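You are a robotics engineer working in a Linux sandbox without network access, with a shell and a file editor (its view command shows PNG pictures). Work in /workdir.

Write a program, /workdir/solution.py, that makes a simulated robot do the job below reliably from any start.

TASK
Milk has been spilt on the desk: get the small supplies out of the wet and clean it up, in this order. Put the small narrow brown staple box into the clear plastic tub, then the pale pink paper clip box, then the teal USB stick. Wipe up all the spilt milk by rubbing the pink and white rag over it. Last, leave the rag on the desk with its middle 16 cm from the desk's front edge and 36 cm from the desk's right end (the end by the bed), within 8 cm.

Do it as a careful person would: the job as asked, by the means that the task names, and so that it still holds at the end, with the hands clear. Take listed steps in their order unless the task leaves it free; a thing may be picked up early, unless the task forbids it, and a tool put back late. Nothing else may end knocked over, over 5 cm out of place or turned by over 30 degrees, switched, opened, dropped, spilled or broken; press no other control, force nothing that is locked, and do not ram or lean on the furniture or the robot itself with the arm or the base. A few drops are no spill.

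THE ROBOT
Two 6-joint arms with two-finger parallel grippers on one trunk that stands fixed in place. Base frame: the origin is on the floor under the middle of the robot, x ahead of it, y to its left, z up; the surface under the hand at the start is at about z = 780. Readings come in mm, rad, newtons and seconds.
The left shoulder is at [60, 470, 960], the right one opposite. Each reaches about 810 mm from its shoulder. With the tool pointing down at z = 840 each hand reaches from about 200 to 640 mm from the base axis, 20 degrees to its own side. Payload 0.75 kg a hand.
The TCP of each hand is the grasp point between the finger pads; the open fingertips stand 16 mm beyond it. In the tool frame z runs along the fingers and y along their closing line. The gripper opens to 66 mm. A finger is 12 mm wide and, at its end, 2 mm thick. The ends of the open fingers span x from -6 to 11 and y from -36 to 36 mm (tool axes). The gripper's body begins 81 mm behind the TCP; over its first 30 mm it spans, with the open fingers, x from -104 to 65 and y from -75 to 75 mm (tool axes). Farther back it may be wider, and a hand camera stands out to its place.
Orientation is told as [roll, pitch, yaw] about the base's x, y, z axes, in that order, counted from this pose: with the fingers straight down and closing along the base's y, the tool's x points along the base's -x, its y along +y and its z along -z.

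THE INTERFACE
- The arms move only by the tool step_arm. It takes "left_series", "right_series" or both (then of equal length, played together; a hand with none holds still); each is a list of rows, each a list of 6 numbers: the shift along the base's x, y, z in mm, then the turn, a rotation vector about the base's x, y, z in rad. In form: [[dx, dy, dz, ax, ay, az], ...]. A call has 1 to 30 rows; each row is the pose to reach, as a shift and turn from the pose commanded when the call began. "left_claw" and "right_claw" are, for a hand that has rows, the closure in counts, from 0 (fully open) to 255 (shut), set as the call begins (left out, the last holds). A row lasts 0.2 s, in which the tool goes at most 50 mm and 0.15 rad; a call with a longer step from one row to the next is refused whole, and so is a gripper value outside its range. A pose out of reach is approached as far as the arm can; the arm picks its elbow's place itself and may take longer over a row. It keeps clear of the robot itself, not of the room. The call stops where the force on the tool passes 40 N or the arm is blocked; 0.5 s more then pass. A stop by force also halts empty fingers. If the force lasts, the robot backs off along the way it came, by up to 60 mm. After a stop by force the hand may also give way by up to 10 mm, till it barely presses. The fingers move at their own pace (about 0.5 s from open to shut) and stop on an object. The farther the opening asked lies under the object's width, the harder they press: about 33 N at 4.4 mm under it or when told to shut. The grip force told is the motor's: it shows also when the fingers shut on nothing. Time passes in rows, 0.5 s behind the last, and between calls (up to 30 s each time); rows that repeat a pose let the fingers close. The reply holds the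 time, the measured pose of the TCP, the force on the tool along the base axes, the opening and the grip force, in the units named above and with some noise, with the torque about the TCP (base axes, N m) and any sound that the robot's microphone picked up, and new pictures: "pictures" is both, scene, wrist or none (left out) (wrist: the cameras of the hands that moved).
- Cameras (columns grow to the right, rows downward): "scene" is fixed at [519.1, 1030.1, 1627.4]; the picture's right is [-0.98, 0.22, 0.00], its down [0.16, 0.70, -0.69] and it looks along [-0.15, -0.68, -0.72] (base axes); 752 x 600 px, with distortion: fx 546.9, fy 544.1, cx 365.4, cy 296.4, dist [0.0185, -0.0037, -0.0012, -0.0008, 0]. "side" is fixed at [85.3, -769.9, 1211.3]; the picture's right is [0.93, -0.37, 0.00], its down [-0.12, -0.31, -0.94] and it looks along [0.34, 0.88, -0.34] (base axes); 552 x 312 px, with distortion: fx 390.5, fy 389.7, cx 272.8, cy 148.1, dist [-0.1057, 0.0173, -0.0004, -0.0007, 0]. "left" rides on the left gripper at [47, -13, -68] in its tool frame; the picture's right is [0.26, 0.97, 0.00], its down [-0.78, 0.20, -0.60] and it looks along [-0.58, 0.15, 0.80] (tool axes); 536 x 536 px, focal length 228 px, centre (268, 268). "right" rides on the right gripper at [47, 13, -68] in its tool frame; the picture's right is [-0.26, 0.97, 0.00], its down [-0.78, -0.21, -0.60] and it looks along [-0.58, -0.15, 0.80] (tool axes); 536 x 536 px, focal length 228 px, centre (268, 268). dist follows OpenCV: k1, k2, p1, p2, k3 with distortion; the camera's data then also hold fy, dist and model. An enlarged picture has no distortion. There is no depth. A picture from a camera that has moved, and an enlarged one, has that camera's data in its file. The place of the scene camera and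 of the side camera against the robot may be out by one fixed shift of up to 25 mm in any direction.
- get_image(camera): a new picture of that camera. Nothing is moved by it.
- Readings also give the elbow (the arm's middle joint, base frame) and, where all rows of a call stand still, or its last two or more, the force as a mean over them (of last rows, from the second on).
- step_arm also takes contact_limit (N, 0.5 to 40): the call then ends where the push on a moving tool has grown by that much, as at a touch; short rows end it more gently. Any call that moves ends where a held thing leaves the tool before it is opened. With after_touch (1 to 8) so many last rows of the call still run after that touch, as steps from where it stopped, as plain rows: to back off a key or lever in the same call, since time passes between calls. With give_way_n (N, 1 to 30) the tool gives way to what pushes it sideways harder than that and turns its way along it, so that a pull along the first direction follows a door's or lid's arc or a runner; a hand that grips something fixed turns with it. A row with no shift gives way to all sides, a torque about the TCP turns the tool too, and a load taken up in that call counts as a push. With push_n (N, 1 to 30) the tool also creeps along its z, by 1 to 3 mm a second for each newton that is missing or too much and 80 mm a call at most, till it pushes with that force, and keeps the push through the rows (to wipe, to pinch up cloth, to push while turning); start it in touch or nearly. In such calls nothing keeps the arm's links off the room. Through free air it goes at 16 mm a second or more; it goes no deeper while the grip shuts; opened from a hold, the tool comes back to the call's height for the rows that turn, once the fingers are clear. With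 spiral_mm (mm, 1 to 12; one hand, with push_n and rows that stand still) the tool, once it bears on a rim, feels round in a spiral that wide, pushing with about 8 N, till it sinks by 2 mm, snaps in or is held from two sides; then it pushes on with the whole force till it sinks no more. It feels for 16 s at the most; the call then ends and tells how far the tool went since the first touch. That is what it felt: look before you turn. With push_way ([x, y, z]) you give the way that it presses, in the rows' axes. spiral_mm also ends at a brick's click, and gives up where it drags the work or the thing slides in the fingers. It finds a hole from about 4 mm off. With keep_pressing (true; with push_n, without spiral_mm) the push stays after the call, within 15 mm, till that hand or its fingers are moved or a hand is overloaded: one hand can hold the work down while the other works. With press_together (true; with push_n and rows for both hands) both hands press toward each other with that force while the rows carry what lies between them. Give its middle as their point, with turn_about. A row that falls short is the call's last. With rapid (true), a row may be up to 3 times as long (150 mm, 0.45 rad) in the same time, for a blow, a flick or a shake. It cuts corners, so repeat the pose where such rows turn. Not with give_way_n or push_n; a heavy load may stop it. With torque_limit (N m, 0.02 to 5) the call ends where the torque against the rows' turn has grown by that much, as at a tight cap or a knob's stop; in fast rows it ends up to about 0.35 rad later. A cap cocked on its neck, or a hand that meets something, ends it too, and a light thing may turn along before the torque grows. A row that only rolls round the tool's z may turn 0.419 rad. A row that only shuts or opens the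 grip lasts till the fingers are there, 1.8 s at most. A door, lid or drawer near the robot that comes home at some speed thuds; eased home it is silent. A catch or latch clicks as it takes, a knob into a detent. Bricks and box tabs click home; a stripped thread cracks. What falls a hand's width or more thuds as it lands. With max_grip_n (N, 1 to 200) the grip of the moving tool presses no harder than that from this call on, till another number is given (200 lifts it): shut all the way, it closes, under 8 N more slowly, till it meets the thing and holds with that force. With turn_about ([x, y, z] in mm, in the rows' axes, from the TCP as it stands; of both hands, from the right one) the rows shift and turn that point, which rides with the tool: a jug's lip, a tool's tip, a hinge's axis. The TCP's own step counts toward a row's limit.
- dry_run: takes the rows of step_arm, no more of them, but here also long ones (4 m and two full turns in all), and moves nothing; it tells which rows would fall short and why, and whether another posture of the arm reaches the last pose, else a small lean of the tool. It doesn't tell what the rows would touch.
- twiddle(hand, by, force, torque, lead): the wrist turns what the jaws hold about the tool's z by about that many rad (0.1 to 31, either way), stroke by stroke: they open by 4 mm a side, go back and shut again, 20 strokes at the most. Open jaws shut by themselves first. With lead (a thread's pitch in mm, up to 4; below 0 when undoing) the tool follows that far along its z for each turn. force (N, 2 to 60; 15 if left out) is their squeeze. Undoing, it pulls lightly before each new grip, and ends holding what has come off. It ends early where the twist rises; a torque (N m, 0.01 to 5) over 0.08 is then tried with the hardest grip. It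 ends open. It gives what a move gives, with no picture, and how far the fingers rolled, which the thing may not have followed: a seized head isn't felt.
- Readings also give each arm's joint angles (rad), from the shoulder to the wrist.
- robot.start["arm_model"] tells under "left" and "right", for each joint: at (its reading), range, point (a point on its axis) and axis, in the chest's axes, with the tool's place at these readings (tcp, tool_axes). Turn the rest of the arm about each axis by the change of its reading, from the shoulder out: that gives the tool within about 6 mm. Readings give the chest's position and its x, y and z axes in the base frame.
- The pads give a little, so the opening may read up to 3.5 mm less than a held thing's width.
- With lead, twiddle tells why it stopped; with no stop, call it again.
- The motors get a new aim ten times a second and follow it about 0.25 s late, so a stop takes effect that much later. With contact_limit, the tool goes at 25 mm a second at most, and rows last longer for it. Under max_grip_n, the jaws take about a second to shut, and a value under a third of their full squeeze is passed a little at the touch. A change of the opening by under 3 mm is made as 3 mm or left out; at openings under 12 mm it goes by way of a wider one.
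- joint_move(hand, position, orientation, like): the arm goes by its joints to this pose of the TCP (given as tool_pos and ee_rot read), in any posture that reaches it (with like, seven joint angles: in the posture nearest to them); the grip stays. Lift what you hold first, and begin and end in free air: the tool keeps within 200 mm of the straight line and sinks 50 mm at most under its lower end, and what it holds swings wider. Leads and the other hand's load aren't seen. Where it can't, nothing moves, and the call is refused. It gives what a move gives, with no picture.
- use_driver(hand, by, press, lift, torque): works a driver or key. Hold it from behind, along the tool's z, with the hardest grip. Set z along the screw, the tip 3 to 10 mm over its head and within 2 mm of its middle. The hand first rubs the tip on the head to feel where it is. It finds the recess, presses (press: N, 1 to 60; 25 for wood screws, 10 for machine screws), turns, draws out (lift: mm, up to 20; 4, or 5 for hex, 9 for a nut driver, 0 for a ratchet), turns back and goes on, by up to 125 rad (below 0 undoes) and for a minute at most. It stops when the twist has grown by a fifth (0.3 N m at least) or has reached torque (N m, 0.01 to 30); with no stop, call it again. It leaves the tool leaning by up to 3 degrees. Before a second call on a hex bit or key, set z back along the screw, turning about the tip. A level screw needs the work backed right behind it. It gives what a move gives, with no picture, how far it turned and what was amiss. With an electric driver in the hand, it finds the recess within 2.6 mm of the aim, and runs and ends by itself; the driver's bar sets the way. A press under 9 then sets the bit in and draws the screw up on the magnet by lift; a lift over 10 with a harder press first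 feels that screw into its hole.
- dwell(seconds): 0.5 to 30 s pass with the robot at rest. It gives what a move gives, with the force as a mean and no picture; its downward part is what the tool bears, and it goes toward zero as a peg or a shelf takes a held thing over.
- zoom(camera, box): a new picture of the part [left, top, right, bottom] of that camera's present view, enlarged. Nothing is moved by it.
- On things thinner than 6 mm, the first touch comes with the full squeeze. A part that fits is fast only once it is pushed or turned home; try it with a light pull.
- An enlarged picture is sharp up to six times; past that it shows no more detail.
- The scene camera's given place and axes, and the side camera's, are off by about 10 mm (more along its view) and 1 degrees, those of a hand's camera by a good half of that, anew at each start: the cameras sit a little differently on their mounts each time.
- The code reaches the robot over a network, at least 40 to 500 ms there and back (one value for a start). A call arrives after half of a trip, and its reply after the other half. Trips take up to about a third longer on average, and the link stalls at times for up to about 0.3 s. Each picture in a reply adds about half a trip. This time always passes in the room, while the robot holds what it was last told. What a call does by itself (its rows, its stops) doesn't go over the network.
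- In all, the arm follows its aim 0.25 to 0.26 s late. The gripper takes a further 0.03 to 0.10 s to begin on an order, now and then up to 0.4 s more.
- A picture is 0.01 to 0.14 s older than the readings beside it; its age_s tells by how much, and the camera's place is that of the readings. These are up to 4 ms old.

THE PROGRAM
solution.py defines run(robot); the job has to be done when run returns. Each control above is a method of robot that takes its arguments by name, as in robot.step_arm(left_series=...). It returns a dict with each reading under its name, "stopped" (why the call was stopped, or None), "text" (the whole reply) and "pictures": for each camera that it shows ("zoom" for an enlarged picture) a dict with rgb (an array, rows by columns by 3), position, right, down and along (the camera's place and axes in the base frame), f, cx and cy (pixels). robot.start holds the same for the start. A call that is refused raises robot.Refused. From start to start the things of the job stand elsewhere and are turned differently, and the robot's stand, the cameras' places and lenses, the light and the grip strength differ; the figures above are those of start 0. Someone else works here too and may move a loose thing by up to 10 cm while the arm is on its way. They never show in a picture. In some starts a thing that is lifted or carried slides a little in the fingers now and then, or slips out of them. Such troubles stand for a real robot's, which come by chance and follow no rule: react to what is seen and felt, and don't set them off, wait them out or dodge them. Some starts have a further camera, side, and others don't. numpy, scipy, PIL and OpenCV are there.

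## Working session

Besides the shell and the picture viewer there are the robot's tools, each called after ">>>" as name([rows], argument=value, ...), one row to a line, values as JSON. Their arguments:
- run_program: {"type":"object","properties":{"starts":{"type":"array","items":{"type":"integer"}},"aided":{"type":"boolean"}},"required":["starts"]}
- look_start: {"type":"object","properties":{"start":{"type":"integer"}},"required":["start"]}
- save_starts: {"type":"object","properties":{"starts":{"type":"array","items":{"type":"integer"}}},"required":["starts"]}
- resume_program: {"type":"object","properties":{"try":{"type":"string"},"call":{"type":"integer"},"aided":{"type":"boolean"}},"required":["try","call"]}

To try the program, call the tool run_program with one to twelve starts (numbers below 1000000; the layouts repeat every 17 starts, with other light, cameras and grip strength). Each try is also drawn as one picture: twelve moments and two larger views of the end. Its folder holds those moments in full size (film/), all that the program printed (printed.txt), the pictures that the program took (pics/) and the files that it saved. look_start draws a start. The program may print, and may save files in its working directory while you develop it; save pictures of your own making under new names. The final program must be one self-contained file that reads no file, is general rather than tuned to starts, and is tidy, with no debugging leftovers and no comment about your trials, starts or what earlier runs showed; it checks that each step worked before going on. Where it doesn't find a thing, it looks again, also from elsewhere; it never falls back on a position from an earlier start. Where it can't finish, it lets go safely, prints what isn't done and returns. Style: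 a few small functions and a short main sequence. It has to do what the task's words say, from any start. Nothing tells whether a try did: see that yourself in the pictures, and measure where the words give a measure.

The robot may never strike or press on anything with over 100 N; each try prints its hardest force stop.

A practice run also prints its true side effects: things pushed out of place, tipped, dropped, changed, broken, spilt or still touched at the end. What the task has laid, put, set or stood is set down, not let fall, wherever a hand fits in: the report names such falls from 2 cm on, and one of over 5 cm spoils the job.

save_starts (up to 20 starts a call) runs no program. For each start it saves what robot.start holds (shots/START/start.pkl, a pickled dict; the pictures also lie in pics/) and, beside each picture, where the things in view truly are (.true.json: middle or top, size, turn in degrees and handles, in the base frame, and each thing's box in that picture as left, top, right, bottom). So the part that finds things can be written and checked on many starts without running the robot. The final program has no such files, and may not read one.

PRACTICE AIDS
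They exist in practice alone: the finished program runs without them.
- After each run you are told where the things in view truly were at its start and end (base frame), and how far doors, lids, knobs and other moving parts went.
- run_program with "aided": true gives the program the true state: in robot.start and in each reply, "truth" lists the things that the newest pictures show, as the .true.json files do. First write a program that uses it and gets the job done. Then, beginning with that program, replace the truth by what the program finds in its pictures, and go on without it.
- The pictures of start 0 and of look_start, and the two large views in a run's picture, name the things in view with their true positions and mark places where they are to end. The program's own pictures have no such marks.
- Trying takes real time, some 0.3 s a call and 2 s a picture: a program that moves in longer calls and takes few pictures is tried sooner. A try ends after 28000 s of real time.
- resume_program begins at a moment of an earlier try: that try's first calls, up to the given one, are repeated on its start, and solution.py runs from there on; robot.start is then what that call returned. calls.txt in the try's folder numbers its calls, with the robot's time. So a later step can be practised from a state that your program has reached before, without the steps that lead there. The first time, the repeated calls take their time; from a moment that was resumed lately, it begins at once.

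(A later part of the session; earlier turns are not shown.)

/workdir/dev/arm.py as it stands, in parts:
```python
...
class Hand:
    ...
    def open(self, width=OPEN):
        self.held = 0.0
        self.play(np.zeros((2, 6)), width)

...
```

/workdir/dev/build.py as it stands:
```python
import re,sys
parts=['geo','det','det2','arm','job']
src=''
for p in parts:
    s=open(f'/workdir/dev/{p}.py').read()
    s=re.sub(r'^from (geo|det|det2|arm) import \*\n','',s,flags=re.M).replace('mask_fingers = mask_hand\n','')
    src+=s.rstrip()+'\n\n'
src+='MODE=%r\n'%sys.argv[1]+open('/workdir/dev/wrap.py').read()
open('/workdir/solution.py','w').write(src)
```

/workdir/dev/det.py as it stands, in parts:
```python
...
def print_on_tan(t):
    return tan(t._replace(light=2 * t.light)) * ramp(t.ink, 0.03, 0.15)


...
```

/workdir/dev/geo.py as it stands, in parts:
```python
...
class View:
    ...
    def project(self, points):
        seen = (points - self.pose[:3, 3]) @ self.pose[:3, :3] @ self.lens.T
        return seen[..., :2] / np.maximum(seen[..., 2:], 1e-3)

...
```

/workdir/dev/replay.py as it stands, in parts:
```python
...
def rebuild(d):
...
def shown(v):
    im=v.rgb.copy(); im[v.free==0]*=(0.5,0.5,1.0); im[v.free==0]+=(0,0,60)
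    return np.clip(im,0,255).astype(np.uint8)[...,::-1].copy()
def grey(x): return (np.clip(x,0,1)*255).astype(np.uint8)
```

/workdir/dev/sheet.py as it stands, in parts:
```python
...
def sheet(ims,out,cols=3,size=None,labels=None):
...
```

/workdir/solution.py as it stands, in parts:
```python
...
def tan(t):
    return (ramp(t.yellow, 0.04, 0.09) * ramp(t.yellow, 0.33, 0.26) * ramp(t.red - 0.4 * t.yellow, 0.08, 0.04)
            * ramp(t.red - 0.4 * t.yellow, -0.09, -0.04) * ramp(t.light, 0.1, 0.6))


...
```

```bash
cd /workdir; cat dev/arm.py dev/job.py
```

```text
from det2 import *

# ---------------------------------------------------------------- the arms

REACH = 582.0                           # greatest distance of the wrist from the shoulder that is used
WRIST = 200.0                           # from the wrist to the TCP
CARRY = DESK + 120                      # TCP height at which the hand and its load clear the tub
TOUCH = DESK + 16                       # TCP height with the fingertips on the desk


class Slipped(Exception):
    pass


class Aim(namedtuple("Aim", "x y z yaw lean")):
    """A tool pose: the fingers lean forward along yaw, and close across it."""

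    def pose(self):
        return pose_of(Rotation.from_euler("yz", [-self.lean, self.yaw]).as_matrix() @ DOWN, self[:3])

    def backed(self, z):
        """The aim drawn back along the fingers to this height."""
        back = (z - self.z) * np.tan(self.lean)
        return self._replace(x=self.x - back * np.cos(self.yaw), y=self.y - back * np.sin(self.yaw), z=z)


def nearest_turn(yaw, wanted):
    """Of the two directions along a line, the one nearest to the wanted one."""
    return wanted + (yaw - wanted + np.pi / 2) % np.pi - np.pi / 2


class Hand:
    """An arm with its camera. Its pose is the one that is read, corrected by what the camera last saw."""

    def __init__(self, robot, side):
        self.robot, self.side, self.reply = robot, side, robot.start
        self.shoulder = np.add(robot.start["chest position"], robot.start["arm_model"][side]["point"][1])
        self.error = np.zeros(6)
        self.aim = Aim(*self.pose[:3, 3], 0.0, 0.0)
        self.given_mount = self.mount = np.linalg.inv(self.pose) @ camera_pose(robot.start["pictures"][side])
        self.beige = None
        self.held = 0.0                 # width of what the fingers hold

    @property
    def pose(self):
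        axes = Rotation.from_euler("xyz", self.reply[self.side + "_ee_rot"]).as_matrix() @ DOWN
        return moved(pose_of(axes, self.reply[self.side + "_tool_pos"]), self.error)

    @property
    def width(self):
        return self.reply[self.side + "_width"]

    def bearing(self, place):
        return np.arctan2(place[1] - self.shoulder[1], place[0] - self.shoulder[0])

    def wrist(self, aim):
        """Where the wrist is for this aim, from the shoulder."""
        return (aim.pose() @ (0, 0, -WRIST, 1))[:3] - self.shoulder

    def reaches(self, aim):
        return np.linalg.norm(self.wrist(aim)) <= REACH

    def drawn_in(self, aim):
        """The aim, brought toward the shoulder as far as the arm's reach needs."""
        wrist = self.wrist(aim)
        x, y = aim[:2] - wrist[:2] * max(0, 1 - np.sqrt(REACH ** 2 - wrist[2] ** 2) / np.linalg.norm(wrist[:2]))
        return aim._replace(x=x, y=y)

    def least_lean(self, x, y, z, yaw, leans=range(0, 41, 5)):
        """The most upright aim that the arm reaches, and can come down to; None if there is none."""
        aims = (Aim(x, y, z, yaw, np.radians(lean)) for lean in leans)
        return next((aim for aim in aims if self.reaches(aim) and self.reaches(aim.backed(CARRY))), None)

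    def play(self, rows, claw=None, **options):
        if claw is not None:
            options[self.side + "_claw"] = int(np.clip(255 * (1 - claw / OPEN), 0, 255))
        self.reply = self.robot.step_arm(**{self.side + "_series": np.asarray(rows, float).tolist()}, **options)
        if self.held and (self.width < self.held / 3 or "left the tool" in (self.reply["stopped"] or "")):
            self.held = 0.0
            raise Slipped

    def go(self, aim, within=4.0, pace=40.0, tries=4):
        """Moves straight to the aim, and makes up for what the soft joints leave undone."""
        if abs(aim.yaw - self.aim.yaw) > 2.5:
            self.go(Aim(*np.mean([aim, self.aim], axis=0)), 30)
        self.aim = aim
        for _ in range(tries):
            step = step_between(self.pose, aim.pose())
            shift, turn = np.linalg.norm(step[:3]), np.linalg.norm(step[3:])
            if shift < within and turn < within / 100:
                break
            self.play(np.linspace(0, step, min(int(max(shift / pace, turn / 0.14)), 29) + 2)[1:])

    def rise(self, z=CARRY):
        if self.pose[2, 3] < z - 10:
            self.go(self.drawn_in(self.aim._replace(z=z)), 10)

    def travel(self, aim, within=8.0):
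        """Moves to the aim over whatever stands on the desk."""
        self.rise()
        self.go(self.drawn_in(aim._replace(z=max(aim.z, CARRY))), within)
        self.go(aim, within)

    def press(self, rows=np.zeros((8, 6)), **options):
        """Plays the rows while the tool creeps down and pushes lightly."""
        self.play(rows, push_n=5, push_way=[0, 0, -1], **options)

    def touch(self):
        """Feels down for the surface, then takes the push off it."""
        self.press()
        self.play([[0, 0, 10, 0, 0, 0]])

    def open(self, width=OPEN):
        self.held = 0.0
        self.play(np.zeros((2, 6)), width)

    def shut(self, force, least, **options):
        """Closes the fingers. True if they hold something of at least this width."""
        self.play(np.zeros((4, 6)), 0, max_grip_n=force, **options)
        self.held = self.width if self.width > least else 0.0
        return self.held > 0

    def picture(self):
        return self.robot.get_image(camera=self.side)["pictures"][self.side]

    def view(self, picture):
        view = View(picture, moved(camera_pose(picture) @ np.linalg.inv(self.given_mount), self.error) @ self.mount)
        mask_hand(view, self.mount, self.width)
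        return view

    def look(self, desk_map):
        """A view registered on the desk's map, which also tells where the hand truly is."""
        picture = self.picture()
        view = self.view(picture)
        if register([view], [desk_map], 40):
            self.error = step_between(camera_pose(picture) @ np.linalg.inv(self.given_mount), view.pose @ np.linalg.inv(self.mount))
        view.tones = tones_of(view, self.beige)
        return view

    def vantage(self, place, distance, yaw=None):
        """An aim from which the camera sees the place from this distance, clear of the fingers."""
        yaw = self.bearing(place) if yaw is None else nearest_turn(yaw, self.bearing(place))
        for lean in np.radians(range(0, 46, 5)):
            offset = Aim(0, 0, 0, yaw, lean).pose()[:3, :3] @ (self.mount[:3, 3] + (0, 0, distance))
            aim = Aim(*(np.r_[place, DESK] - offset), yaw, lean)
            if self.reaches(aim):
                break
        return self.drawn_in(aim)
from arm import *

# ---------------------------------------------------------------- what is known of the desk

LOOKOUTS = {"left": ((300, 130, 1070), (440, 170, 1050), (430, 370, 1070), (300, 380, 1070)),
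            "right": ((300, -130, 1070), (440, -130, 1050), (500, -330, 1050), (300, -350, 1070))}
SURE = 0.42                             # least score at which a thing counts as seen
ATTEMPTS = 12


class Stuck(Exception):
    pass


def heading(yaw):
    return np.array([np.cos(yaw), np.sin(yaw)])


def apart(one, other):
    return np.hypot(one[0] - other[0], one[1] - other[1])


class Desk:
    """The two hands, the desk's map, and the spots where the things were last seen."""

    def __init__(self, robot):
        self.left, self.right = self.hands = Hand(robot, "left"), Hand(robot, "right")
        self.views, self.spots = [], {}

    def survey(self):
        """Fits the hands' cameras, and maps the desk from their first views."""
        own = {}
        for hand in self.hands:
            pictures = []
            for place in LOOKOUTS[hand.side]:
                hand.go(Aim(*place, 0, 0), 25)
                pictures.append(hand.picture())
            hand.mount = fit_mount([hand.robot.start["pictures"][hand.side], *pictures], hand.given_mount)
            own[hand] = [hand.view(picture) for picture in pictures]
            self.views += own[hand]
        register(self.views)
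        for hand, views in own.items():
            hand.beige = beige_of(views)
            for view in views:
                view.tones = tones_of(view, hand.beige)
        self.map = desk_map(self.views)
        self.corner = desk_corner(self.views)
        self.area = (self.corner[0] - 10, self.corner[0] + 450, self.corner[1], AREA[3])
        self.spots = {thing: locate(thing, self.views, self.area) for thing in (STAPLES, CLIPS, STICK, TUB, RAG)}
        self.milk = puddles(self.views, self.area)

    def around(self, place, half):
        """The part of the desk top near a place."""
        x, y = np.clip(np.int32(place[:2]), self.area[::2], self.area[1::2])
        return max(x - half, self.area[0]), min(x + half, self.area[1]), max(y - half, self.area[2]), min(y + half, self.area[3])

    def make_way(self, hand):
        """Parks the other hand, unless it holds something."""
        other = self.right if hand is self.left else self.left
        if not other.held:
            other.travel(Aim(*LOOKOUTS[other.side][-1], 0, 0), 40)

    def look_at(self, place, distance=330, yaw=None, hand=None):
        hand = hand or min(self.hands, key=lambda hand: apart(place, hand.shoulder))
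        self.make_way(hand)
        hand.travel(hand.vantage(place, distance, yaw), 20)
        return hand.look(self.map)

    def search(self, place):
        """Views of this place, then of the whole desk from near to far, each with the area it is meant to show."""
        others = [self.corner + (x, y) for x in (80, 200, 320) for y in range(130, 900, 220)]
        for place in (place, *sorted(others, key=lambda other: apart(other, place))):
            yield self.look_at(place, 360), self.around(place, 190)

    def sees(self, thing, view, area, least=SURE):
        """Whether the view shows the thing within the area. If so, its spot is noted."""
        spot = locate(thing, [view], area)
        note("sees", thing.name, spot)
        if spot.score > least:
            self.spots[thing] = spot._replace(yaw=nearest_turn(spot.yaw, self.spots[thing].yaw))
        return spot.score > least

    def expect(self, thing, place):
        self.spots[thing] = self.spots[thing]._replace(place=np.array(place[:2]))

    def find(self, thing):
        if not any(self.sees(thing, *sight) for sight in self.search(self.spots[thing].place)):
            raise Stuck(f"the {thing.name} isn't to be seen")

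    def look_into_tub(self):
        """A view from right above the tub, which is followed if it has moved."""
        for _ in range(3):
            tub = self.spots[TUB]
            view = self.look_at(tub.place, 330, tub.yaw + np.pi / 2, self.left)
            if not self.sees(TUB, view, self.around(tub.place, 220), 0.3):
                self.find(TUB)
            elif apart(tub.place, self.spots[TUB].place) < 20:
                break
        return view

    def tub_holds(self, thing):
        """Whether the thing is seen in the tub, with brightness judged against the tub's own floor."""
        view, tub = self.look_into_tub(), self.spots[TUB]
        light, _ = view.plan(area=self.around(tub.place, 50), image=view.tones.light)
        view.tones = view.tones._replace(light=view.tones.light * np.float32(0.52 / np.percentile(light, 40)))
        spot = locate(thing, [view], self.around(tub.place, 110))
        offset = abs(np.array([heading(tub.yaw), heading(tub.yaw + np.pi / 2)]) @ (spot.place - tub.place))
        note("in tub", thing.name, spot, offset)
        return spot.score > 0.35 and np.all(offset < np.array(tub.size[:2]) / 2)


# ---------------------------------------------------------------- the supplies

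UPRIGHT = (0, 5, 10, 15)                # leans, in degrees, at which the hand fits into the tub


def plan_grasp(desk, spot):
    """A hand and its aim. Only the left hand reaches the tub; any other grasp serves to bring the thing closer."""
    z = TOUCH + (9 if spot.size[2] > 12 else 4)
    for hand, leans in ((desk.left, UPRIGHT), (desk.right, (20, 25, 30)), (desk.left, (20, 25, 30, 35, 40)), (desk.right, (35, 40))):
        aim = hand.least_lean(*spot.place, z, nearest_turn(spot.yaw, hand.bearing(spot.place)), leans)
        if aim:
            return hand, aim, leans is UPRIGHT
    raise Stuck("a thing lies out of reach")


def pick_up(desk, thing, hand, aim):
    """Comes down on the thing in steps, looking before each, and lifts it. False if it has moved or isn't held."""
    desk.make_way(hand)
    hand.travel(aim.backed(CARRY))
    for z in (DESK + 80, DESK + 52, aim.z):
        if not desk.sees(thing, hand.look(desk.map), desk.around(aim, 90)) or apart(desk.spots[thing].place, aim) > 15:
            return False
        spot = desk.spots[thing]
        aim = aim._replace(x=spot.place[0], y=spot.place[1], yaw=nearest_turn(spot.yaw, aim.yaw))
        if z > aim.z:
            hand.go(aim.backed(z))
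    hand.open(spot.size[1] + 24)
    hand.go(aim, 0, 12, 1)
    if thing is STICK:
        hand.touch()
    note("down", hand.pose[:3, 3], aim)
    if hand.pose[2, 3] > aim.z + 9 or not hand.shut(12, 8):
        return False
    hand.go(aim.backed(CARRY), 10, 25)
    return True


def set_down(hand, aim):
    """Lowers what the hand holds till it stands, and lets go. False if it meets something higher up."""
    hand.go(aim._replace(z=aim.z + 65))
    hand.go(aim._replace(z=aim.z + 40), 0, 12, 1)
    if hand.pose[2, 3] > aim.z + 52:
        return False
    hand.go(aim._replace(z=aim.z + 4), 0, 12, 1)
    hand.touch()
    note("set", hand.width, hand.pose[:3, 3], aim)
    hand.open(hand.width + 9)
    return True


def bring_closer(desk, thing, hand):
    """Sets the thing down where the left hand can take it upright, as far as may be from all else."""
    clear = grown(grown(evidence(desk.views, cloth, 0, desk.area) > 0, 2), -2)
    room = cv2.distanceTransform(np.uint8(clear), cv2.DIST_L2, 3)[::10, ::10]
    places = places_of(room > 0, (0, 0, 0, 0)) * 10 + desk.area[::2]
    for place in places[np.argsort(-room[room > 0])]:
        aim = hand.aim._replace(x=place[0], y=place[1], z=CARRY, yaw=hand.bearing(place))
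        if hand.reaches(aim) and desk.left.reaches(aim._replace(x=aim.x + 15, y=aim.y - 15, lean=0)):
            break
    hand.travel(aim)
    set_down(hand, aim._replace(z=TOUCH + 7))
    desk.spots[thing] = desk.spots[thing]._replace(place=place, yaw=aim.yaw)


def put_in_tub(desk, thing, slot):
    """Carries the thing to its slot along the tub's length, sees that the tub is still there, and sets it down."""
    hand = desk.left
    for checks in (True, True, False):
        tub = desk.spots[TUB]
        place = tub.place + slot * heading(tub.yaw)
        aim = Aim(*place, TOUCH + 10, nearest_turn(tub.yaw + np.pi / 2, hand.bearing(place)), hand.aim.lean)
        hand.travel(aim._replace(z=CARRY))
        seen = locate(TUB, [hand.look(desk.map)], desk.around(tub.place, 220))
        note("tub", tub, seen)
        if (not checks or seen.score > 0.15 and apart(seen.place, tub.place) < 25) and set_down(hand, aim):
            desk.expect(thing, place)
            return
        desk.look_into_tub()
    raise Stuck("the way into the tub is blocked")


def stow(desk, thing, slot):
    for _ in range(ATTEMPTS):
        hand, aim, direct = plan_grasp(desk, desk.spots[thing])
        try:
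            if pick_up(desk, thing, hand, aim):
                put_in_tub(desk, thing, slot) if direct else bring_closer(desk, thing, hand)
        except Slipped:
            note("SLIP", hand.pose[:3, 3])
            desk.expect(thing, hand.pose[:3, 3])
        hand.rise()
        hand.open()
        if apart(desk.spots[thing].place, desk.spots[TUB].place) < 160 and desk.tub_holds(thing):
            return
        desk.find(thing)
    raise Stuck(f"the {thing.name} didn't stay in the hand")


# ---------------------------------------------------------------- the rag

HANG = DESK + 175                       # TCP height at which the rag hangs clear of the desk


def take_rag(desk):
    """Pinches the rag up by its middle with the right hand."""
    hand = desk.right
    for attempt in range(ATTEMPTS):
        hand.rise()
        hand.open()
        desk.find(RAG)
        place = desk.spots[RAG].place + (attempt > 1) * 15 * heading(2.4 * attempt)
        aim = hand.least_lean(*place, TOUCH + 20, hand.bearing(place))
        if aim is None:
            raise Stuck("the rag lies out of reach")
        desk.make_way(hand)
        hand.travel(aim.backed(CARRY))
        for z in (DESK + 65, aim.z):
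            under = evidence([hand.look(desk.map)], pink_or_white, 15, desk.around(aim, 30))
            note("under", under.mean(), (under > 0).sum() / max((under != 0).sum(), 1))
            if under.mean() < 0.05:
                break
            hand.go(aim.backed(z), 6)
        else:
            hand.press()
            hand.press()
            note("pinch", hand.pose[:3, 3], aim)
            if hand.shut(200, 0.8, push_n=5, push_way=[0, 0, -1]):
                note("pinched", hand.width)
                return
    raise Stuck("the rag couldn't be pinched up")


def lower_rag(hand, place, lean):
    aim = Aim(*place, TOUCH + 15, hand.bearing(place), lean)
    hand.rise(HANG)
    hand.travel(hand.drawn_in(aim._replace(z=HANG)), 15)
    hand.go(aim, 8, 25)
    hand.press()


def strokes(places, yaw, margin):
    """Points 20 mm apart on a path that runs to and fro over the places, along yaw."""
    axes = np.array([heading(yaw), heading(yaw + np.pi / 2)])
    along, across = axes @ places.T
    ends = []
    for k, line in enumerate(np.linspace(across.min(), across.max(), int(np.ptp(across) / 25) + 2)):
        near = along[abs(across - line) <= abs(across - line).min() + 20]
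        ends += [(near.min() - margin, line), (near.max() + margin, line)][::(-1) ** k]
    ends = np.array(ends) @ axes
    return np.concatenate([np.linspace(a, b, int(apart(a, b) / 20) + 2)[1:] for a, b in zip(ends, ends[1:])])


def rub(desk, places, yaw):
    hand = desk.right
    path = strokes(places, yaw, 25)
    far = max(path, key=lambda point: apart(point, hand.shoulder))
    aim = hand.least_lean(*far, TOUCH, hand.bearing(path[0]))
    if aim is None:
        raise Stuck("the milk lies out of reach")
    desk.make_way(hand)
    lower_rag(hand, path[0], aim.lean)
    for first in range(0, len(path), 28):
        shifts = np.r_[[hand.pose[:2, 3]], path[first:first + 28]] - hand.pose[:2, 3]
        hand.press(np.c_[shifts, np.zeros((len(shifts), 4))])
    hand.aim = hand.aim._replace(x=path[-1][0], y=path[-1][1])


def milk_left(desk):
    """Holds the rag aside, and gives the places where the left hand's camera still sees milk."""
    middle = desk.milk.mean(axis=0)
    desk.right.rise(HANG)
    desk.right.travel(Aim(middle[0], desk.corner[1] + 80, HANG, 0, 0), 20)
    view = desk.look_at(middle, 400, hand=desk.left)
    return puddles([view], desk.around(middle, 130))


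def wipe(desk):
    take_rag(desk)
    for turn in range(3):
        rub(desk, desk.milk, turn * np.pi / 2)
        note("milk left", len(milk_left(desk)))


def leave_rag(desk):
    hand, goal = desk.right, desk.corner + (160, 360)
    desk.make_way(hand)
    lower_rag(hand, goal, hand.least_lean(*goal, TOUCH, hand.bearing(goal)).lean)
    hand.open()
    hand.rise(HANG)
    desk.expect(RAG, goal)
    desk.find(RAG)
    note("rag off", desk.spots[RAG].place - goal)


def run(robot):
    desk = Desk(robot)
    desk.survey()
    note("spots", *desk.spots.values(), "milk", len(desk.milk), desk.milk.mean(axis=0), desk.corner)
    if MODE != "rag":
        for thing, slot in ((STAPLES, -42), (CLIPS, -3), (STICK, 40)):
            stow(desk, thing, slot)
    if MODE != "supplies":
        wipe(desk)
        leave_rag(desk)
```

```bash
cd /workdir; python3 dev/build.py supplies; python3 -c "import solution"; ls runs; cat dev/calls.py dev/replay.py dev/sheet.py dev/shots.py
```

```text
002_start0
003_start2
004_start2
005_start17
005_start18
005_start19
005_start20
005_start21
005_start22
007_start3
007_start5
008_start10
008_start14
import pickle,sys,numpy as np
d=sys.argv[1]; a,b=int(sys.argv[2]),int(sys.argv[3])
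L=pickle.load(open(d+'/log.pkl','rb'))
for i,(n,k,o) in enumerate(L):
    if not a<=i<=b: continue
    if n!='step_arm':
        print(i,n,k,[(t['name'][:5],t['centre']) for t in o.get('truth',[]) if t['name'] in('staple box','paper clip box','usb stick','clear tub','pink rag')] if len(sys.argv)>4 else ''); continue
    h='left' if 'left_series' in k else 'right'; r=np.array(k[h+'_series'])
    print(i,h[0],len(r),r[-1,:3].round().astype(int),np.degrees(r[-1,3:]).round().astype(int),{x.replace(h+'_',''):y for x,y in k.items() if 'series' not in x and x!='push_way'} or '','->',o[h+'_tool_pos'],'w',o[h+'_width'],o[h+'_finger_force'],'F',np.round(o[h+'_force']).astype(int),o['time_s'],(o['stopped'] or '')[:60],[x for x in o['text'].split('\n') if 'sound' in x or 'short' in x or 'hear' in x] or '')
"""Replays a logged try up to its survey, and gives registered views of any later picture."""
import pickle,sys,importlib.util,os
sys.path.insert(0,'/workdir/dev')
import numpy as np,cv2
from sheet import sheet
import job
from job import *
job.note=lambda *a:None
def rebuild(d):
    L=pickle.load(open(d+'/log.pkl','rb'))
    class R: start=L[0][2]
    desk=Desk(R); pics=[(i,k['camera']) for i,(n,k,o) in enumerate(L) if n=='get_image']
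    it=iter(pics[:8])
    for h in desk.hands:
        h.go=lambda *a,**k:None
        h.picture=lambda:(lambda i,c:L[i][2]['pictures'][c])(*next(it))
    desk.survey()
    V={}
    for i,c in pics[8:]:
        h=getattr(desk,c); h.reply=next(o for n,k,o in L[i::-1] if n in('step_arm','start'))
        h.picture=lambda:L[i][2]['pictures'][c]
        V[i]=h.look(desk.map); V[i].truth={t['name']:t for t in L[i][2].get('truth',[])}; V[i].hand=c; V[i].width=h.width; V[i].tcp=h.pose
    return desk,V
def shown(v):
    im=v.rgb.copy(); im[v.free==0]*=(0.5,0.5,1.0); im[v.free==0]+=(0,0,60)
    return np.clip(im,0,255).astype(np.uint8)[...,::-1].copy()
def grey(x): return (np.clip(x,0,1)*255).astype(np.uint8)
import sys,cv2,numpy as np,os
def sheet(ims,out,cols=3,size=None,labels=None):
    if size is None: size=(ims[0].shape[1],ims[0].shape[0])
    L=[]
    for k,im in enumerate(ims):
        if im.ndim==2: im=cv2.cvtColor(im,cv2.COLOR_GRAY2BGR)
        s=min(size[0]/im.shape[1],size[1]/im.shape[0])
        im=cv2.resize(im,None,fx=s,fy=s,interpolation=cv2.INTER_AREA if s<1 else cv2.INTER_CUBIC) if s!=1 else im
        c=np.zeros((size[1],size[0],3),np.uint8); im=im[:size[1],:size[0]]; c[:im.shape[0],:im.shape[1]]=im
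        if labels: cv2.putText(c,str(labels[k]),(4,16),0,0.5,(0,255,255),1)
        L.append(c)
    while len(L)%cols: L.append(L[0]*0)
    cv2.imwrite(out,np.vstack([np.hstack(L[i:i+cols]) for i in range(0,len(L),cols)]))
if __name__=='__main__':
    out,cols,w,h=sys.argv[1],int(sys.argv[2]),int(sys.argv[3]),int(sys.argv[4])
    fs=sys.argv[5:]
    sheet([cv2.imread(f) for f in fs],out,cols,(w,h),[os.path.basename(f) for f in fs])
from replay import *
import glob,json
def all_shots():
    for n in sorted(int(os.path.basename(d)) for d in glob.glob('/workdir/shots/*')):
        s=pickle.load(open(f'/workdir/shots/{n}/start.pkl','rb'))
        class R: start=s
        for side in('left','right'):
            h=Hand(R,side); v=h.view(s['pictures'][side]); v.free&=~grown(v.free==0,14); v.free[2:40,2:-2]=1
            v.truth={t['name']:t for t in json.load(open(f'/workdir/shots/{n}/pics/000_{side}.true.json'))['things']}
            v.beige=beige_of([v]); v.tones=tones_of(v,v.beige); v.name=f'{n}{side[0]}'
            yield v
```

View /workdir/start0/pics/000_scene.png

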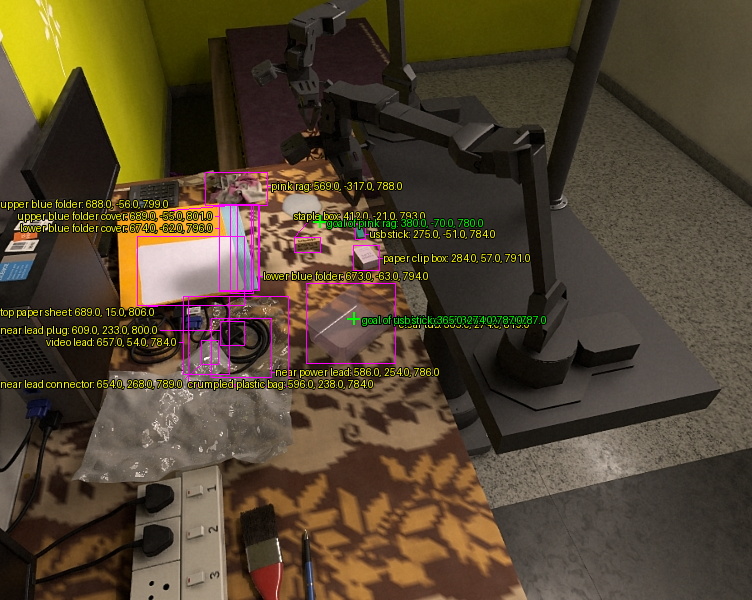

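>>> run_program(starts=[10,14], aided=true)

```text
start 10: the program ran to its end; ended at 285 s after 206 calls; force stops 0; side effects: none; picture: runs/012_start10/film.png
truly, at the start (base frame, mm): staple box middle [480.0, -25.0, 793.0], turned 24.0 degrees; clear tub middle [273.0, 205.0, 810.0], turned 1.0 degrees; paper clip box middle [387.0, -21.0, 791.0], turned -134.0 degrees; usb stick middle [275.0, -51.0, 784.0], turned -90.0 degrees; pink rag middle [569.0, -317.0, 788.0], its own corners [[487.0, -251.0, 781.0], [535.0, -373.0, 781.0], [646.0, -392.0, 785.0], [647.0, -240.0, 781.0]], 46% lying open; front desk strip top [355.0, 235.0, 780.0], turned -90.0 degrees
truly, at the end (base frame, mm): staple box middle [307.0, 54.0, 793.0], turned 65.0 degrees; clear tub middle [273.0, 205.0, 810.0], turned 1.0 degrees; paper clip box middle [387.0, -21.0, 791.0], turned -134.0 degrees; usb stick middle [275.0, -51.0, 784.0], turned -90.0 degrees; pink rag middle [569.0, -317.0, 788.0], its own corners [[487.0, -251.0, 781.0], [535.0, -373.0, 781.0], [646.0, -392.0, 785.0], [647.0, -240.0, 781.0]], 46% lying open; front desk strip top [355.0, 235.0, 780.0], turned -90.0 degrees; near power lead middle [586.0, 254.0, 786.0]; crumpled plastic bag middle [596.0, 238.0, 784.0], its own corners [[509.0, 341.0, 787.0], [519.0, 152.0, 780.0], [680.0, 134.0, 781.0], [678.0, 334.0, 780.0]], 80% lying open; lower blue folder cover middle [674.0, -62.0, 796.0], turned to -0.0 degrees (shut 0.0, open 178.0)
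truly, parts that move: socket one switch turns from -11 (shut) to 11 (open) degrees: -11 at the start, -11 to -11 on the way, -11 at the end; lower blue folder cover turns from 0 (shut) to 178 (open) degrees: -0 at the start, -0 to -0 on the way, -0 at the end; upper blue folder cover turns from 0 (shut) to 178 (open) degrees: -0 at the start, -0 to -0 on the way, -0 at the end; yellow folder cover turns from 0 (shut) to 178 (open) degrees: -0 at the start, -0 to -0 on the way, -0 at the end; number pad zero key slides from 0 (shut) to 3 (open) mm: -0 at the start, -0 to -0 on the way, -0 at the end; number pad dot key slides from 0 (shut) to 3 (open) mm: -0 at the start, -0 to -0 on the way, -0 at the end; right key slides from 0 (shut) to 3 (open) mm: -0 at the start, -0 to -0 on the way, -0 at the end; down key slides from 0 (shut) to 3 (open) mm: -0 at the start, -0 to -0 on the way, -0 at the end
Traceback (most recent call last):
  File "solution.py", line 885, in run
    try: _run(_Spy(robot))
         ~~~~^^^^^^^^^^^^^
  File "solution.py", line 860, in run
    stow(desk, thing, slot)
    ~~~~^^^^^^^^^^^^^^^^^^^
  File "solution.py", line 755, in stow
    raise Stuck(f"the {thing.name} didn't stay in the hand")
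<run_path>.Stuck: the staple box didn't stay in the hand

start 14: the program ran to its end; ended at 260 s after 177 calls; force stops 0; side effects: none; picture: runs/012_start14/film.png
truly, at the start (base frame, mm): staple box middle [516.0, -22.0, 793.0], turned -23.0 degrees; clear tub middle [355.0, 305.0, 810.0], turned -95.0 degrees; paper clip box middle [480.0, 134.0, 791.0], turned 15.0 degrees; usb stick middle [325.0, 49.0, 784.0], turned -90.0 degrees; pink rag middle [619.0, -217.0, 788.0], its own corners [[537.0, -151.0, 781.0], [585.0, -273.0, 781.0], [696.0, -292.0, 785.0], [697.0, -140.0, 781.0]], 46% lying open; front desk strip top [405.0, 335.0, 780.0], turned -90.0 degrees; near power lead middle [636.0, 353.0, 786.0]; crumpled plastic bag middle [646.0, 338.0, 784.0], its own corners [[559.0, 441.0, 787.0], [569.0, 252.0, 780.0], [730.0, 234.0, 781.0], [728.0, 433.0, 780.0]], 80% lying open; video lead middle [707.0, 154.0, 784.0]; near lead plug middle [659.0, 333.0, 800.0], turned 35.0 degrees
truly, at the end (base frame, mm): staple box middle [516.0, -22.0, 793.0], turned -23.0 degrees; clear tub middle [355.0, 305.0, 810.0], turned -95.0 degrees; paper clip box middle [480.0, 134.0, 791.0], turned 15.0 degrees; usb stick middle [325.0, 49.0, 784.0], turned -90.0 degrees; pink rag middle [619.0, -217.0, 788.0], its own corners [[537.0, -151.0, 781.0], [585.0, -273.0, 781.0], [696.0, -292.0, 785.0], [697.0, -140.0, 781.0]], 46% lying open; front desk strip top [405.0, 335.0, 780.0], turned -90.0 degrees; lower blue folder cover middle [724.0, 37.0, 796.0], turned to -0.0 degrees (shut 0.0, open 178.0); lower blue folder middle [723.0, 37.0, 794.0], turned -86.0 degrees; upper blue folder cover middle [739.0, 44.0, 801.0], turned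 to -0.0 degrees (shut 0.0, open 178.0); upper blue folder middle [738.0, 44.0, 799.0], turned -86.0 degrees; left key middle [785.0, -148.0, 796.0], slid to -0.0 (shut 0.0, open 3.0); down key middle [785.0, -167.0, 796.0], slid to -0.0 (shut 0.0, open 3.0); keyboard cord middle [788.0, -80.0, 789.0]; yellow folder cover middle [771.0, 47.0, 807.0], turned to -0.0 degrees (shut 0.0, open 178.0); yellow folder middle [770.0, 47.0, 805.0], turned -84.0 degrees; right key middle [785.0, -186.0, 796.0], slid to -0.0 (shut 0.0, open 3.0)
truly, parts that move: lower blue folder cover turns from 0 (shut) to 178 (open) degrees: -0 at the start, -0 to -0 on the way, -0 at the end; upper blue folder cover turns from 0 (shut) to 178 (open) degrees: -0 at the start, -0 to -0 on the way, -0 at the end; right key slides from 0 (shut) to 3 (open) mm: -0 at the start, -0 to -0 on the way, -0 at the end; number pad zero key slides from 0 (shut) to 3 (open) mm: -0 at the start, -0 to -0 on the way, -0 at the end; number pad dot key slides from 0 (shut) to 3 (open) mm: -0 at the start, -0 to -0 on the way, -0 at the end; down key slides from 0 (shut) to 3 (open) mm: -0 at the start, -0 to -0 on the way, -0 at the end; number pad enter key slides from 0 (shut) to 3 (open) mm: -0 at the start, -0 to -0 on the way, -0 at the end; number pad three key slides from 0 (shut) to 3 (open) mm: -0 at the start, -0 to -0 on the way, -0 at the end
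Traceback (most recent call last):
  File "solution.py", line 885, in run
    try: _run(_Spy(robot))
         ~~~~^^^^^^^^^^^^^
  File "solution.py", line 860, in run
    stow(desk, thing, slot)
    ~~~~^^^^^^^^^^^^^^^^^^^
  File "solution.py", line 755, in stow
    raise Stuck(f"the {thing.name} didn't stay in the hand")
<run_path>.Stuck: the staple box didn't stay in the hand
```

```bash
cd /workdir; cut -c1-170 runs/012_start10/notes.txt | head -70; echo; cut -c1-170 runs/012_start14/notes.txt | head -30
```

```text
#16 spots S([482.1 -23.3] 24.3 (62, 15, 26) 0.44) S([387.4 -18.5] 136.4 (58, 40, 22) 0.54) S([275.0 -43.5] 90.0 (40, 18, 8) 0.81) S([275.1 208.5] 91.0 (160, 110, 60) 0.69
#19 sees staple box S([481.2 -23.3] 24.0 (62, 15, 26) 0.73)
#22 sees staple box S([480.2 -23.4] 24.6 (62, 15, 26) 0.64)
#25 sees staple box S([480.6 -23.6] 25.0 (62, 15, 26) 0.60)
#27 down [478.6 -24.3 807.0] A(480.6 -23.6 805.0 25.0 20.0)
#37 set 14.4 [305.9 55.1 805.9] A(305 55 803.0 65.0 20.0)
#44 sees tub S([275.4 207.7] 91.5 (160, 110, 60) 0.72)
#44 in tub staple box S([215.0 97.0] 171.0 (62, 15, 26) 0.00) [109.0 63.3]
#46 sees staple box S([309.8 60.6] 73.6 (62, 15, 26) 0.29)
#48 sees staple box S([310.5 56.6] 64.6 (62, 15, 26) 0.27)
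#51 sees staple box S([307.6 57.3] 67.2 (62, 15, 26) 0.69)
#55 sees staple box S([308.8 55.7] 64.0 (62, 15, 26) 0.25)
#58 sees tub S([275.4 207.9] 91.1 (160, 110, 60) 0.64)
#58 in tub staple box S([215.0 97.0] 171.0 (62, 15, 26) 0.00) [109.7 62.7]
#60 sees staple box S([310.2 61.6] 74.7 (62, 15, 26) 0.27)
#62 sees staple box S([310.4 56.6] 63.3 (62, 15, 26) 0.24)
#65 sees staple box S([307.3 56.8] 66.9 (62, 15, 26) 0.70)
#69 sees staple box S([308.9 55.9] 64.4 (62, 15, 26) 0.21)
#72 sees tub S([275.5 208.0] 91.3 (160, 110, 60) 0.66)
#72 in tub staple box S([215.0 97.0] 171.0 (62, 15, 26) 0.00) [109.6 63.1]
#74 sees staple box S([310.0 61.2] 73.5 (62, 15, 26) 0.32)
#76 sees staple box S([310.3 56.6] 62.7 (62, 15, 26) 0.26)
#79 sees staple box S([307.4 57.1] 67.1 (62, 15, 26) 0.70)
#83 sees staple box S([308.9 55.7] 63.8 (62, 15, 26) 0.23)
#86 sees tub S([275.5 207.8] 91.3 (160, 110, 60) 0.66)
#86 in tub staple box S([215.0 97.0] 171.0 (62, 15, 26) 0.00) [109.4 63.1]
#88 sees staple box S([309.9 61.0] 73.7 (62, 15, 26) 0.30)
#90 sees staple box S([310.4 56.6] 63.2 (62, 15, 26) 0.23)
#93 sees staple box S([307.5 57.3] 67.0 (62, 15, 26) 0.69)
#97 sees staple box S([308.6 55.5] 63.8 (62, 15, 26) 0.25)
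#100 sees tub S([275.5 207.8] 91.3 (160, 110, 60) 0.66)
#100 in tub staple box S([215.0 97.0] 171.0 (62, 15, 26) 0.00) [109.5 62.9]
#102 sees staple box S([310.0 60.8] 72.7 (62, 15, 26) 0.29)
#104 sees staple box S([310.1 56.3] 63.8 (62, 15, 26) 0.24)
#107 sees staple box S([307.6 57.2] 67.2 (62, 15, 26) 0.70)
#111 sees staple box S([308.6 55.5] 63.8 (62, 15, 26) 0.25)
#114 sees tub S([275.7 207.9] 91.3 (160, 110, 60) 0.65)
#114 in tub staple box S([215.0 97.0] 171.0 (62, 15, 26) 0.00) [109.5 63.2]
#116 sees staple box S([310.2 62.0] 74.1 (62, 15, 26) 0.28)
#118 sees staple box S([307.1 49.3] 66.5 (62, 15, 26) 0.24)
#121 sees staple box S([307.8 57.3] 67.3 (62, 15, 26) 0.69)
#125 sees staple box S([308.8 55.6] 63.9 (62, 15, 26) 0.22)
#128 sees tub S([275.5 207.9] 91.2 (160, 110, 60) 0.65)
#128 in tub staple box S([215.0 97.0] 171.0 (62, 15, 26) 0.00) [109.6 62.8]
#130 sees staple box S([309.6 60.6] 74.1 (62, 15, 26) 0.29)
#132 sees staple box S([310.5 56.7] 63.2 (62, 15, 26) 0.23)
#135 sees staple box S([307.6 57.3] 67.2 (62, 15, 26) 0.71)
#140 sees staple box S([308.8 55.6] 63.9 (62, 15, 26) 0.23)
#143 sees tub S([275.4 207.9] 91.2 (160, 110, 60) 0.65)
#143 in tub staple box S([215.0 97.0] 171.0 (62, 15, 26) 0.00) [109.6 62.7]
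#145 sees staple box S([309.9 61.6] 74.2 (62, 15, 26) 0.29)
#147 sees staple box S([310.2 56.2] 63.6 (62, 15, 26) 0.26)
#150 sees staple box S([307.2 56.6] 66.9 (62, 15, 26) 0.69)
#154 sees staple box S([308.8 55.9] 63.7 (62, 15, 26) 0.25)
#157 sees tub S([275.4 207.9] 91.2 (160, 110, 60) 0.66)
#157 in tub staple box S([215.0 97.0] 171.0 (62, 15, 26) 0.00) [109.6 62.7]
#159 sees staple box S([309.7 61.2] 73.4 (62, 15, 26) 0.27)
#161 sees staple box S([310.1 56.3] 63.9 (62, 15, 26) 0.25)
#164 sees staple box S([307.4 57.1] 67.2 (62, 15, 26) 0.70)
#168 sees staple box S([308.7 55.6] 63.8 (62, 15, 26) 0.22)
#171 sees tub S([275.6 207.8] 91.5 (160, 110, 60) 0.67)
#171 in tub staple box S([215.0 97.0] 171.0 (62, 15, 26) 0.00) [109.2 63.4]
#173 sees staple box S([310.4 61.5] 73.9 (62, 15, 26) 0.28)
#175 sees staple box S([311.0 64.9] 75.8 (62, 15, 26) 0.25)
#178 sees staple box S([307.5 57.3] 67.0 (62, 15, 26) 0.70)
#182 sees staple box S([308.7 55.5] 63.8 (62, 15, 26) 0.23)
#185 sees tub S([275.4 207.8] 91.3 (160, 110, 60) 0.67)
#185 in tub staple box S([215.0 97.0] 171.0 (62, 15, 26) 0.00) [109.3 63.0]
#187 sees staple box S([310.2 62.0] 73.7 (62, 15, 26) 0.30)
#189 sees staple box S([310.4 56.8] 63.8 (62, 15, 26) 0.24)

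#16 spots S([514.2 -20.5] 156.8 (62, 15, 26) 0.51) S([477.8 134.7] 105.1 (58, 40, 22) 0.73) S([323.5 56.3] 90.0 (40, 18, 8) 0.77) S([354.4 305.4] 174.9 (160, 110, 60) 0.7
#19 sees staple box S([514.0 -20.9] 156.7 (62, 15, 26) 0.52)
#21 sees staple box S([512.8 -20.3] 157.2 (62, 15, 26) 0.42)
#23 sees staple box S([496.3 -13.7] 157.4 (62, 15, 26) 0.13)
#29 sees staple box S([516.6 -18.9] 157.7 (62, 26, 15) 0.59)
#33 sees staple box S([513.9 -20.5] 156.6 (62, 15, 26) 0.53)
#35 sees staple box S([513.2 -20.9] 156.7 (62, 15, 26) 0.42)
#37 sees staple box S([492.5 -11.8] 155.7 (62, 15, 26) 0.12)
#43 sees staple box S([516.6 -19.1] 157.1 (62, 26, 15) 0.61)
#47 sees staple box S([513.7 -20.7] 156.2 (62, 15, 26) 0.53)
#49 sees staple box S([513.3 -20.8] 156.8 (62, 15, 26) 0.46)
#51 sees staple box S([493.1 -13.0] 159.7 (62, 15, 26) 0.08)
#57 sees staple box S([516.6 -19.1] 157.8 (62, 26, 15) 0.59)
#61 sees staple box S([514.0 -20.9] 156.5 (62, 15, 26) 0.52)
#63 sees staple box S([500.3 -15.6] 157.0 (62, 15, 26) 0.41)
#69 sees staple box S([516.6 -19.2] 157.8 (62, 26, 15) 0.60)
#73 sees staple box S([513.7 -20.6] 156.3 (62, 15, 26) 0.54)
#76 sees staple box S([513.9 -20.9] 156.8 (62, 15, 26) 0.46)
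#78 sees staple box S([495.7 -13.7] 157.2 (62, 15, 26) 0.17)
#84 sees staple box S([516.9 -19.3] 157.3 (62, 26, 15) 0.60)
#88 sees staple box S([514.1 -20.8] 156.0 (62, 15, 26) 0.55)
#90 sees staple box S([513.5 -20.8] 157.1 (62, 15, 26) 0.44)
#92 sees staple box S([496.0 -13.4] 158.1 (62, 15, 26) 0.11)
#98 sees staple box S([516.4 -19.1] 157.3 (62, 26, 15) 0.59)
#102 sees staple box S([513.5 -20.6] 156.3 (62, 15, 26) 0.53)
#104 sees staple box S([514.0 -21.3] 156.8 (62, 15, 26) 0.43)
#106 sees staple box S([496.2 -14.1] 156.8 (62, 15, 26) 0.14)
#112 sees staple box S([516.2 -19.0] 157.7 (62, 26, 15) 0.60)
#116 sees staple box S([513.8 -20.7] 155.8 (62, 15, 26) 0.53)
#118 sees staple box S([513.8 -20.9] 156.9 (62, 15, 26) 0.44)
```

```bash
cd /workdir; cat > dev/t16.py <<'E'
from replay import *
import pickle
ims=[];lab=[]
for d,idx in(('runs/012_start10',(19,25,46,48,51,55)),('runs/012_start14',(19,21,23,29))):
    desk,V=rebuild('/workdir/'+d)
    pickle.dump(({i:V[i] for i in V if i<70},desk.views),open('/workdir/view/'+d[5:]+'.pkl','wb'))
    for i in idx:
        v=V[i]; t=v.truth['staple box']['centre']; p=v.project(np.array(t)); 
        x,y=np.int32(np.clip(p,110,536-110))
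        c=lambda im:im[y-110:y+110,x-110:x+110]
        ims+=[c(shown(v)),c(grey(tan(v.tones))),c(grey(print_on_tan(v.tones)))]; lab+=[i,'tan','print']
sheet(ims,'/workdir/view/a.png',6,(280,280),lab)
E
cd dev; python3 t16.py
```

```text
(no output)
```

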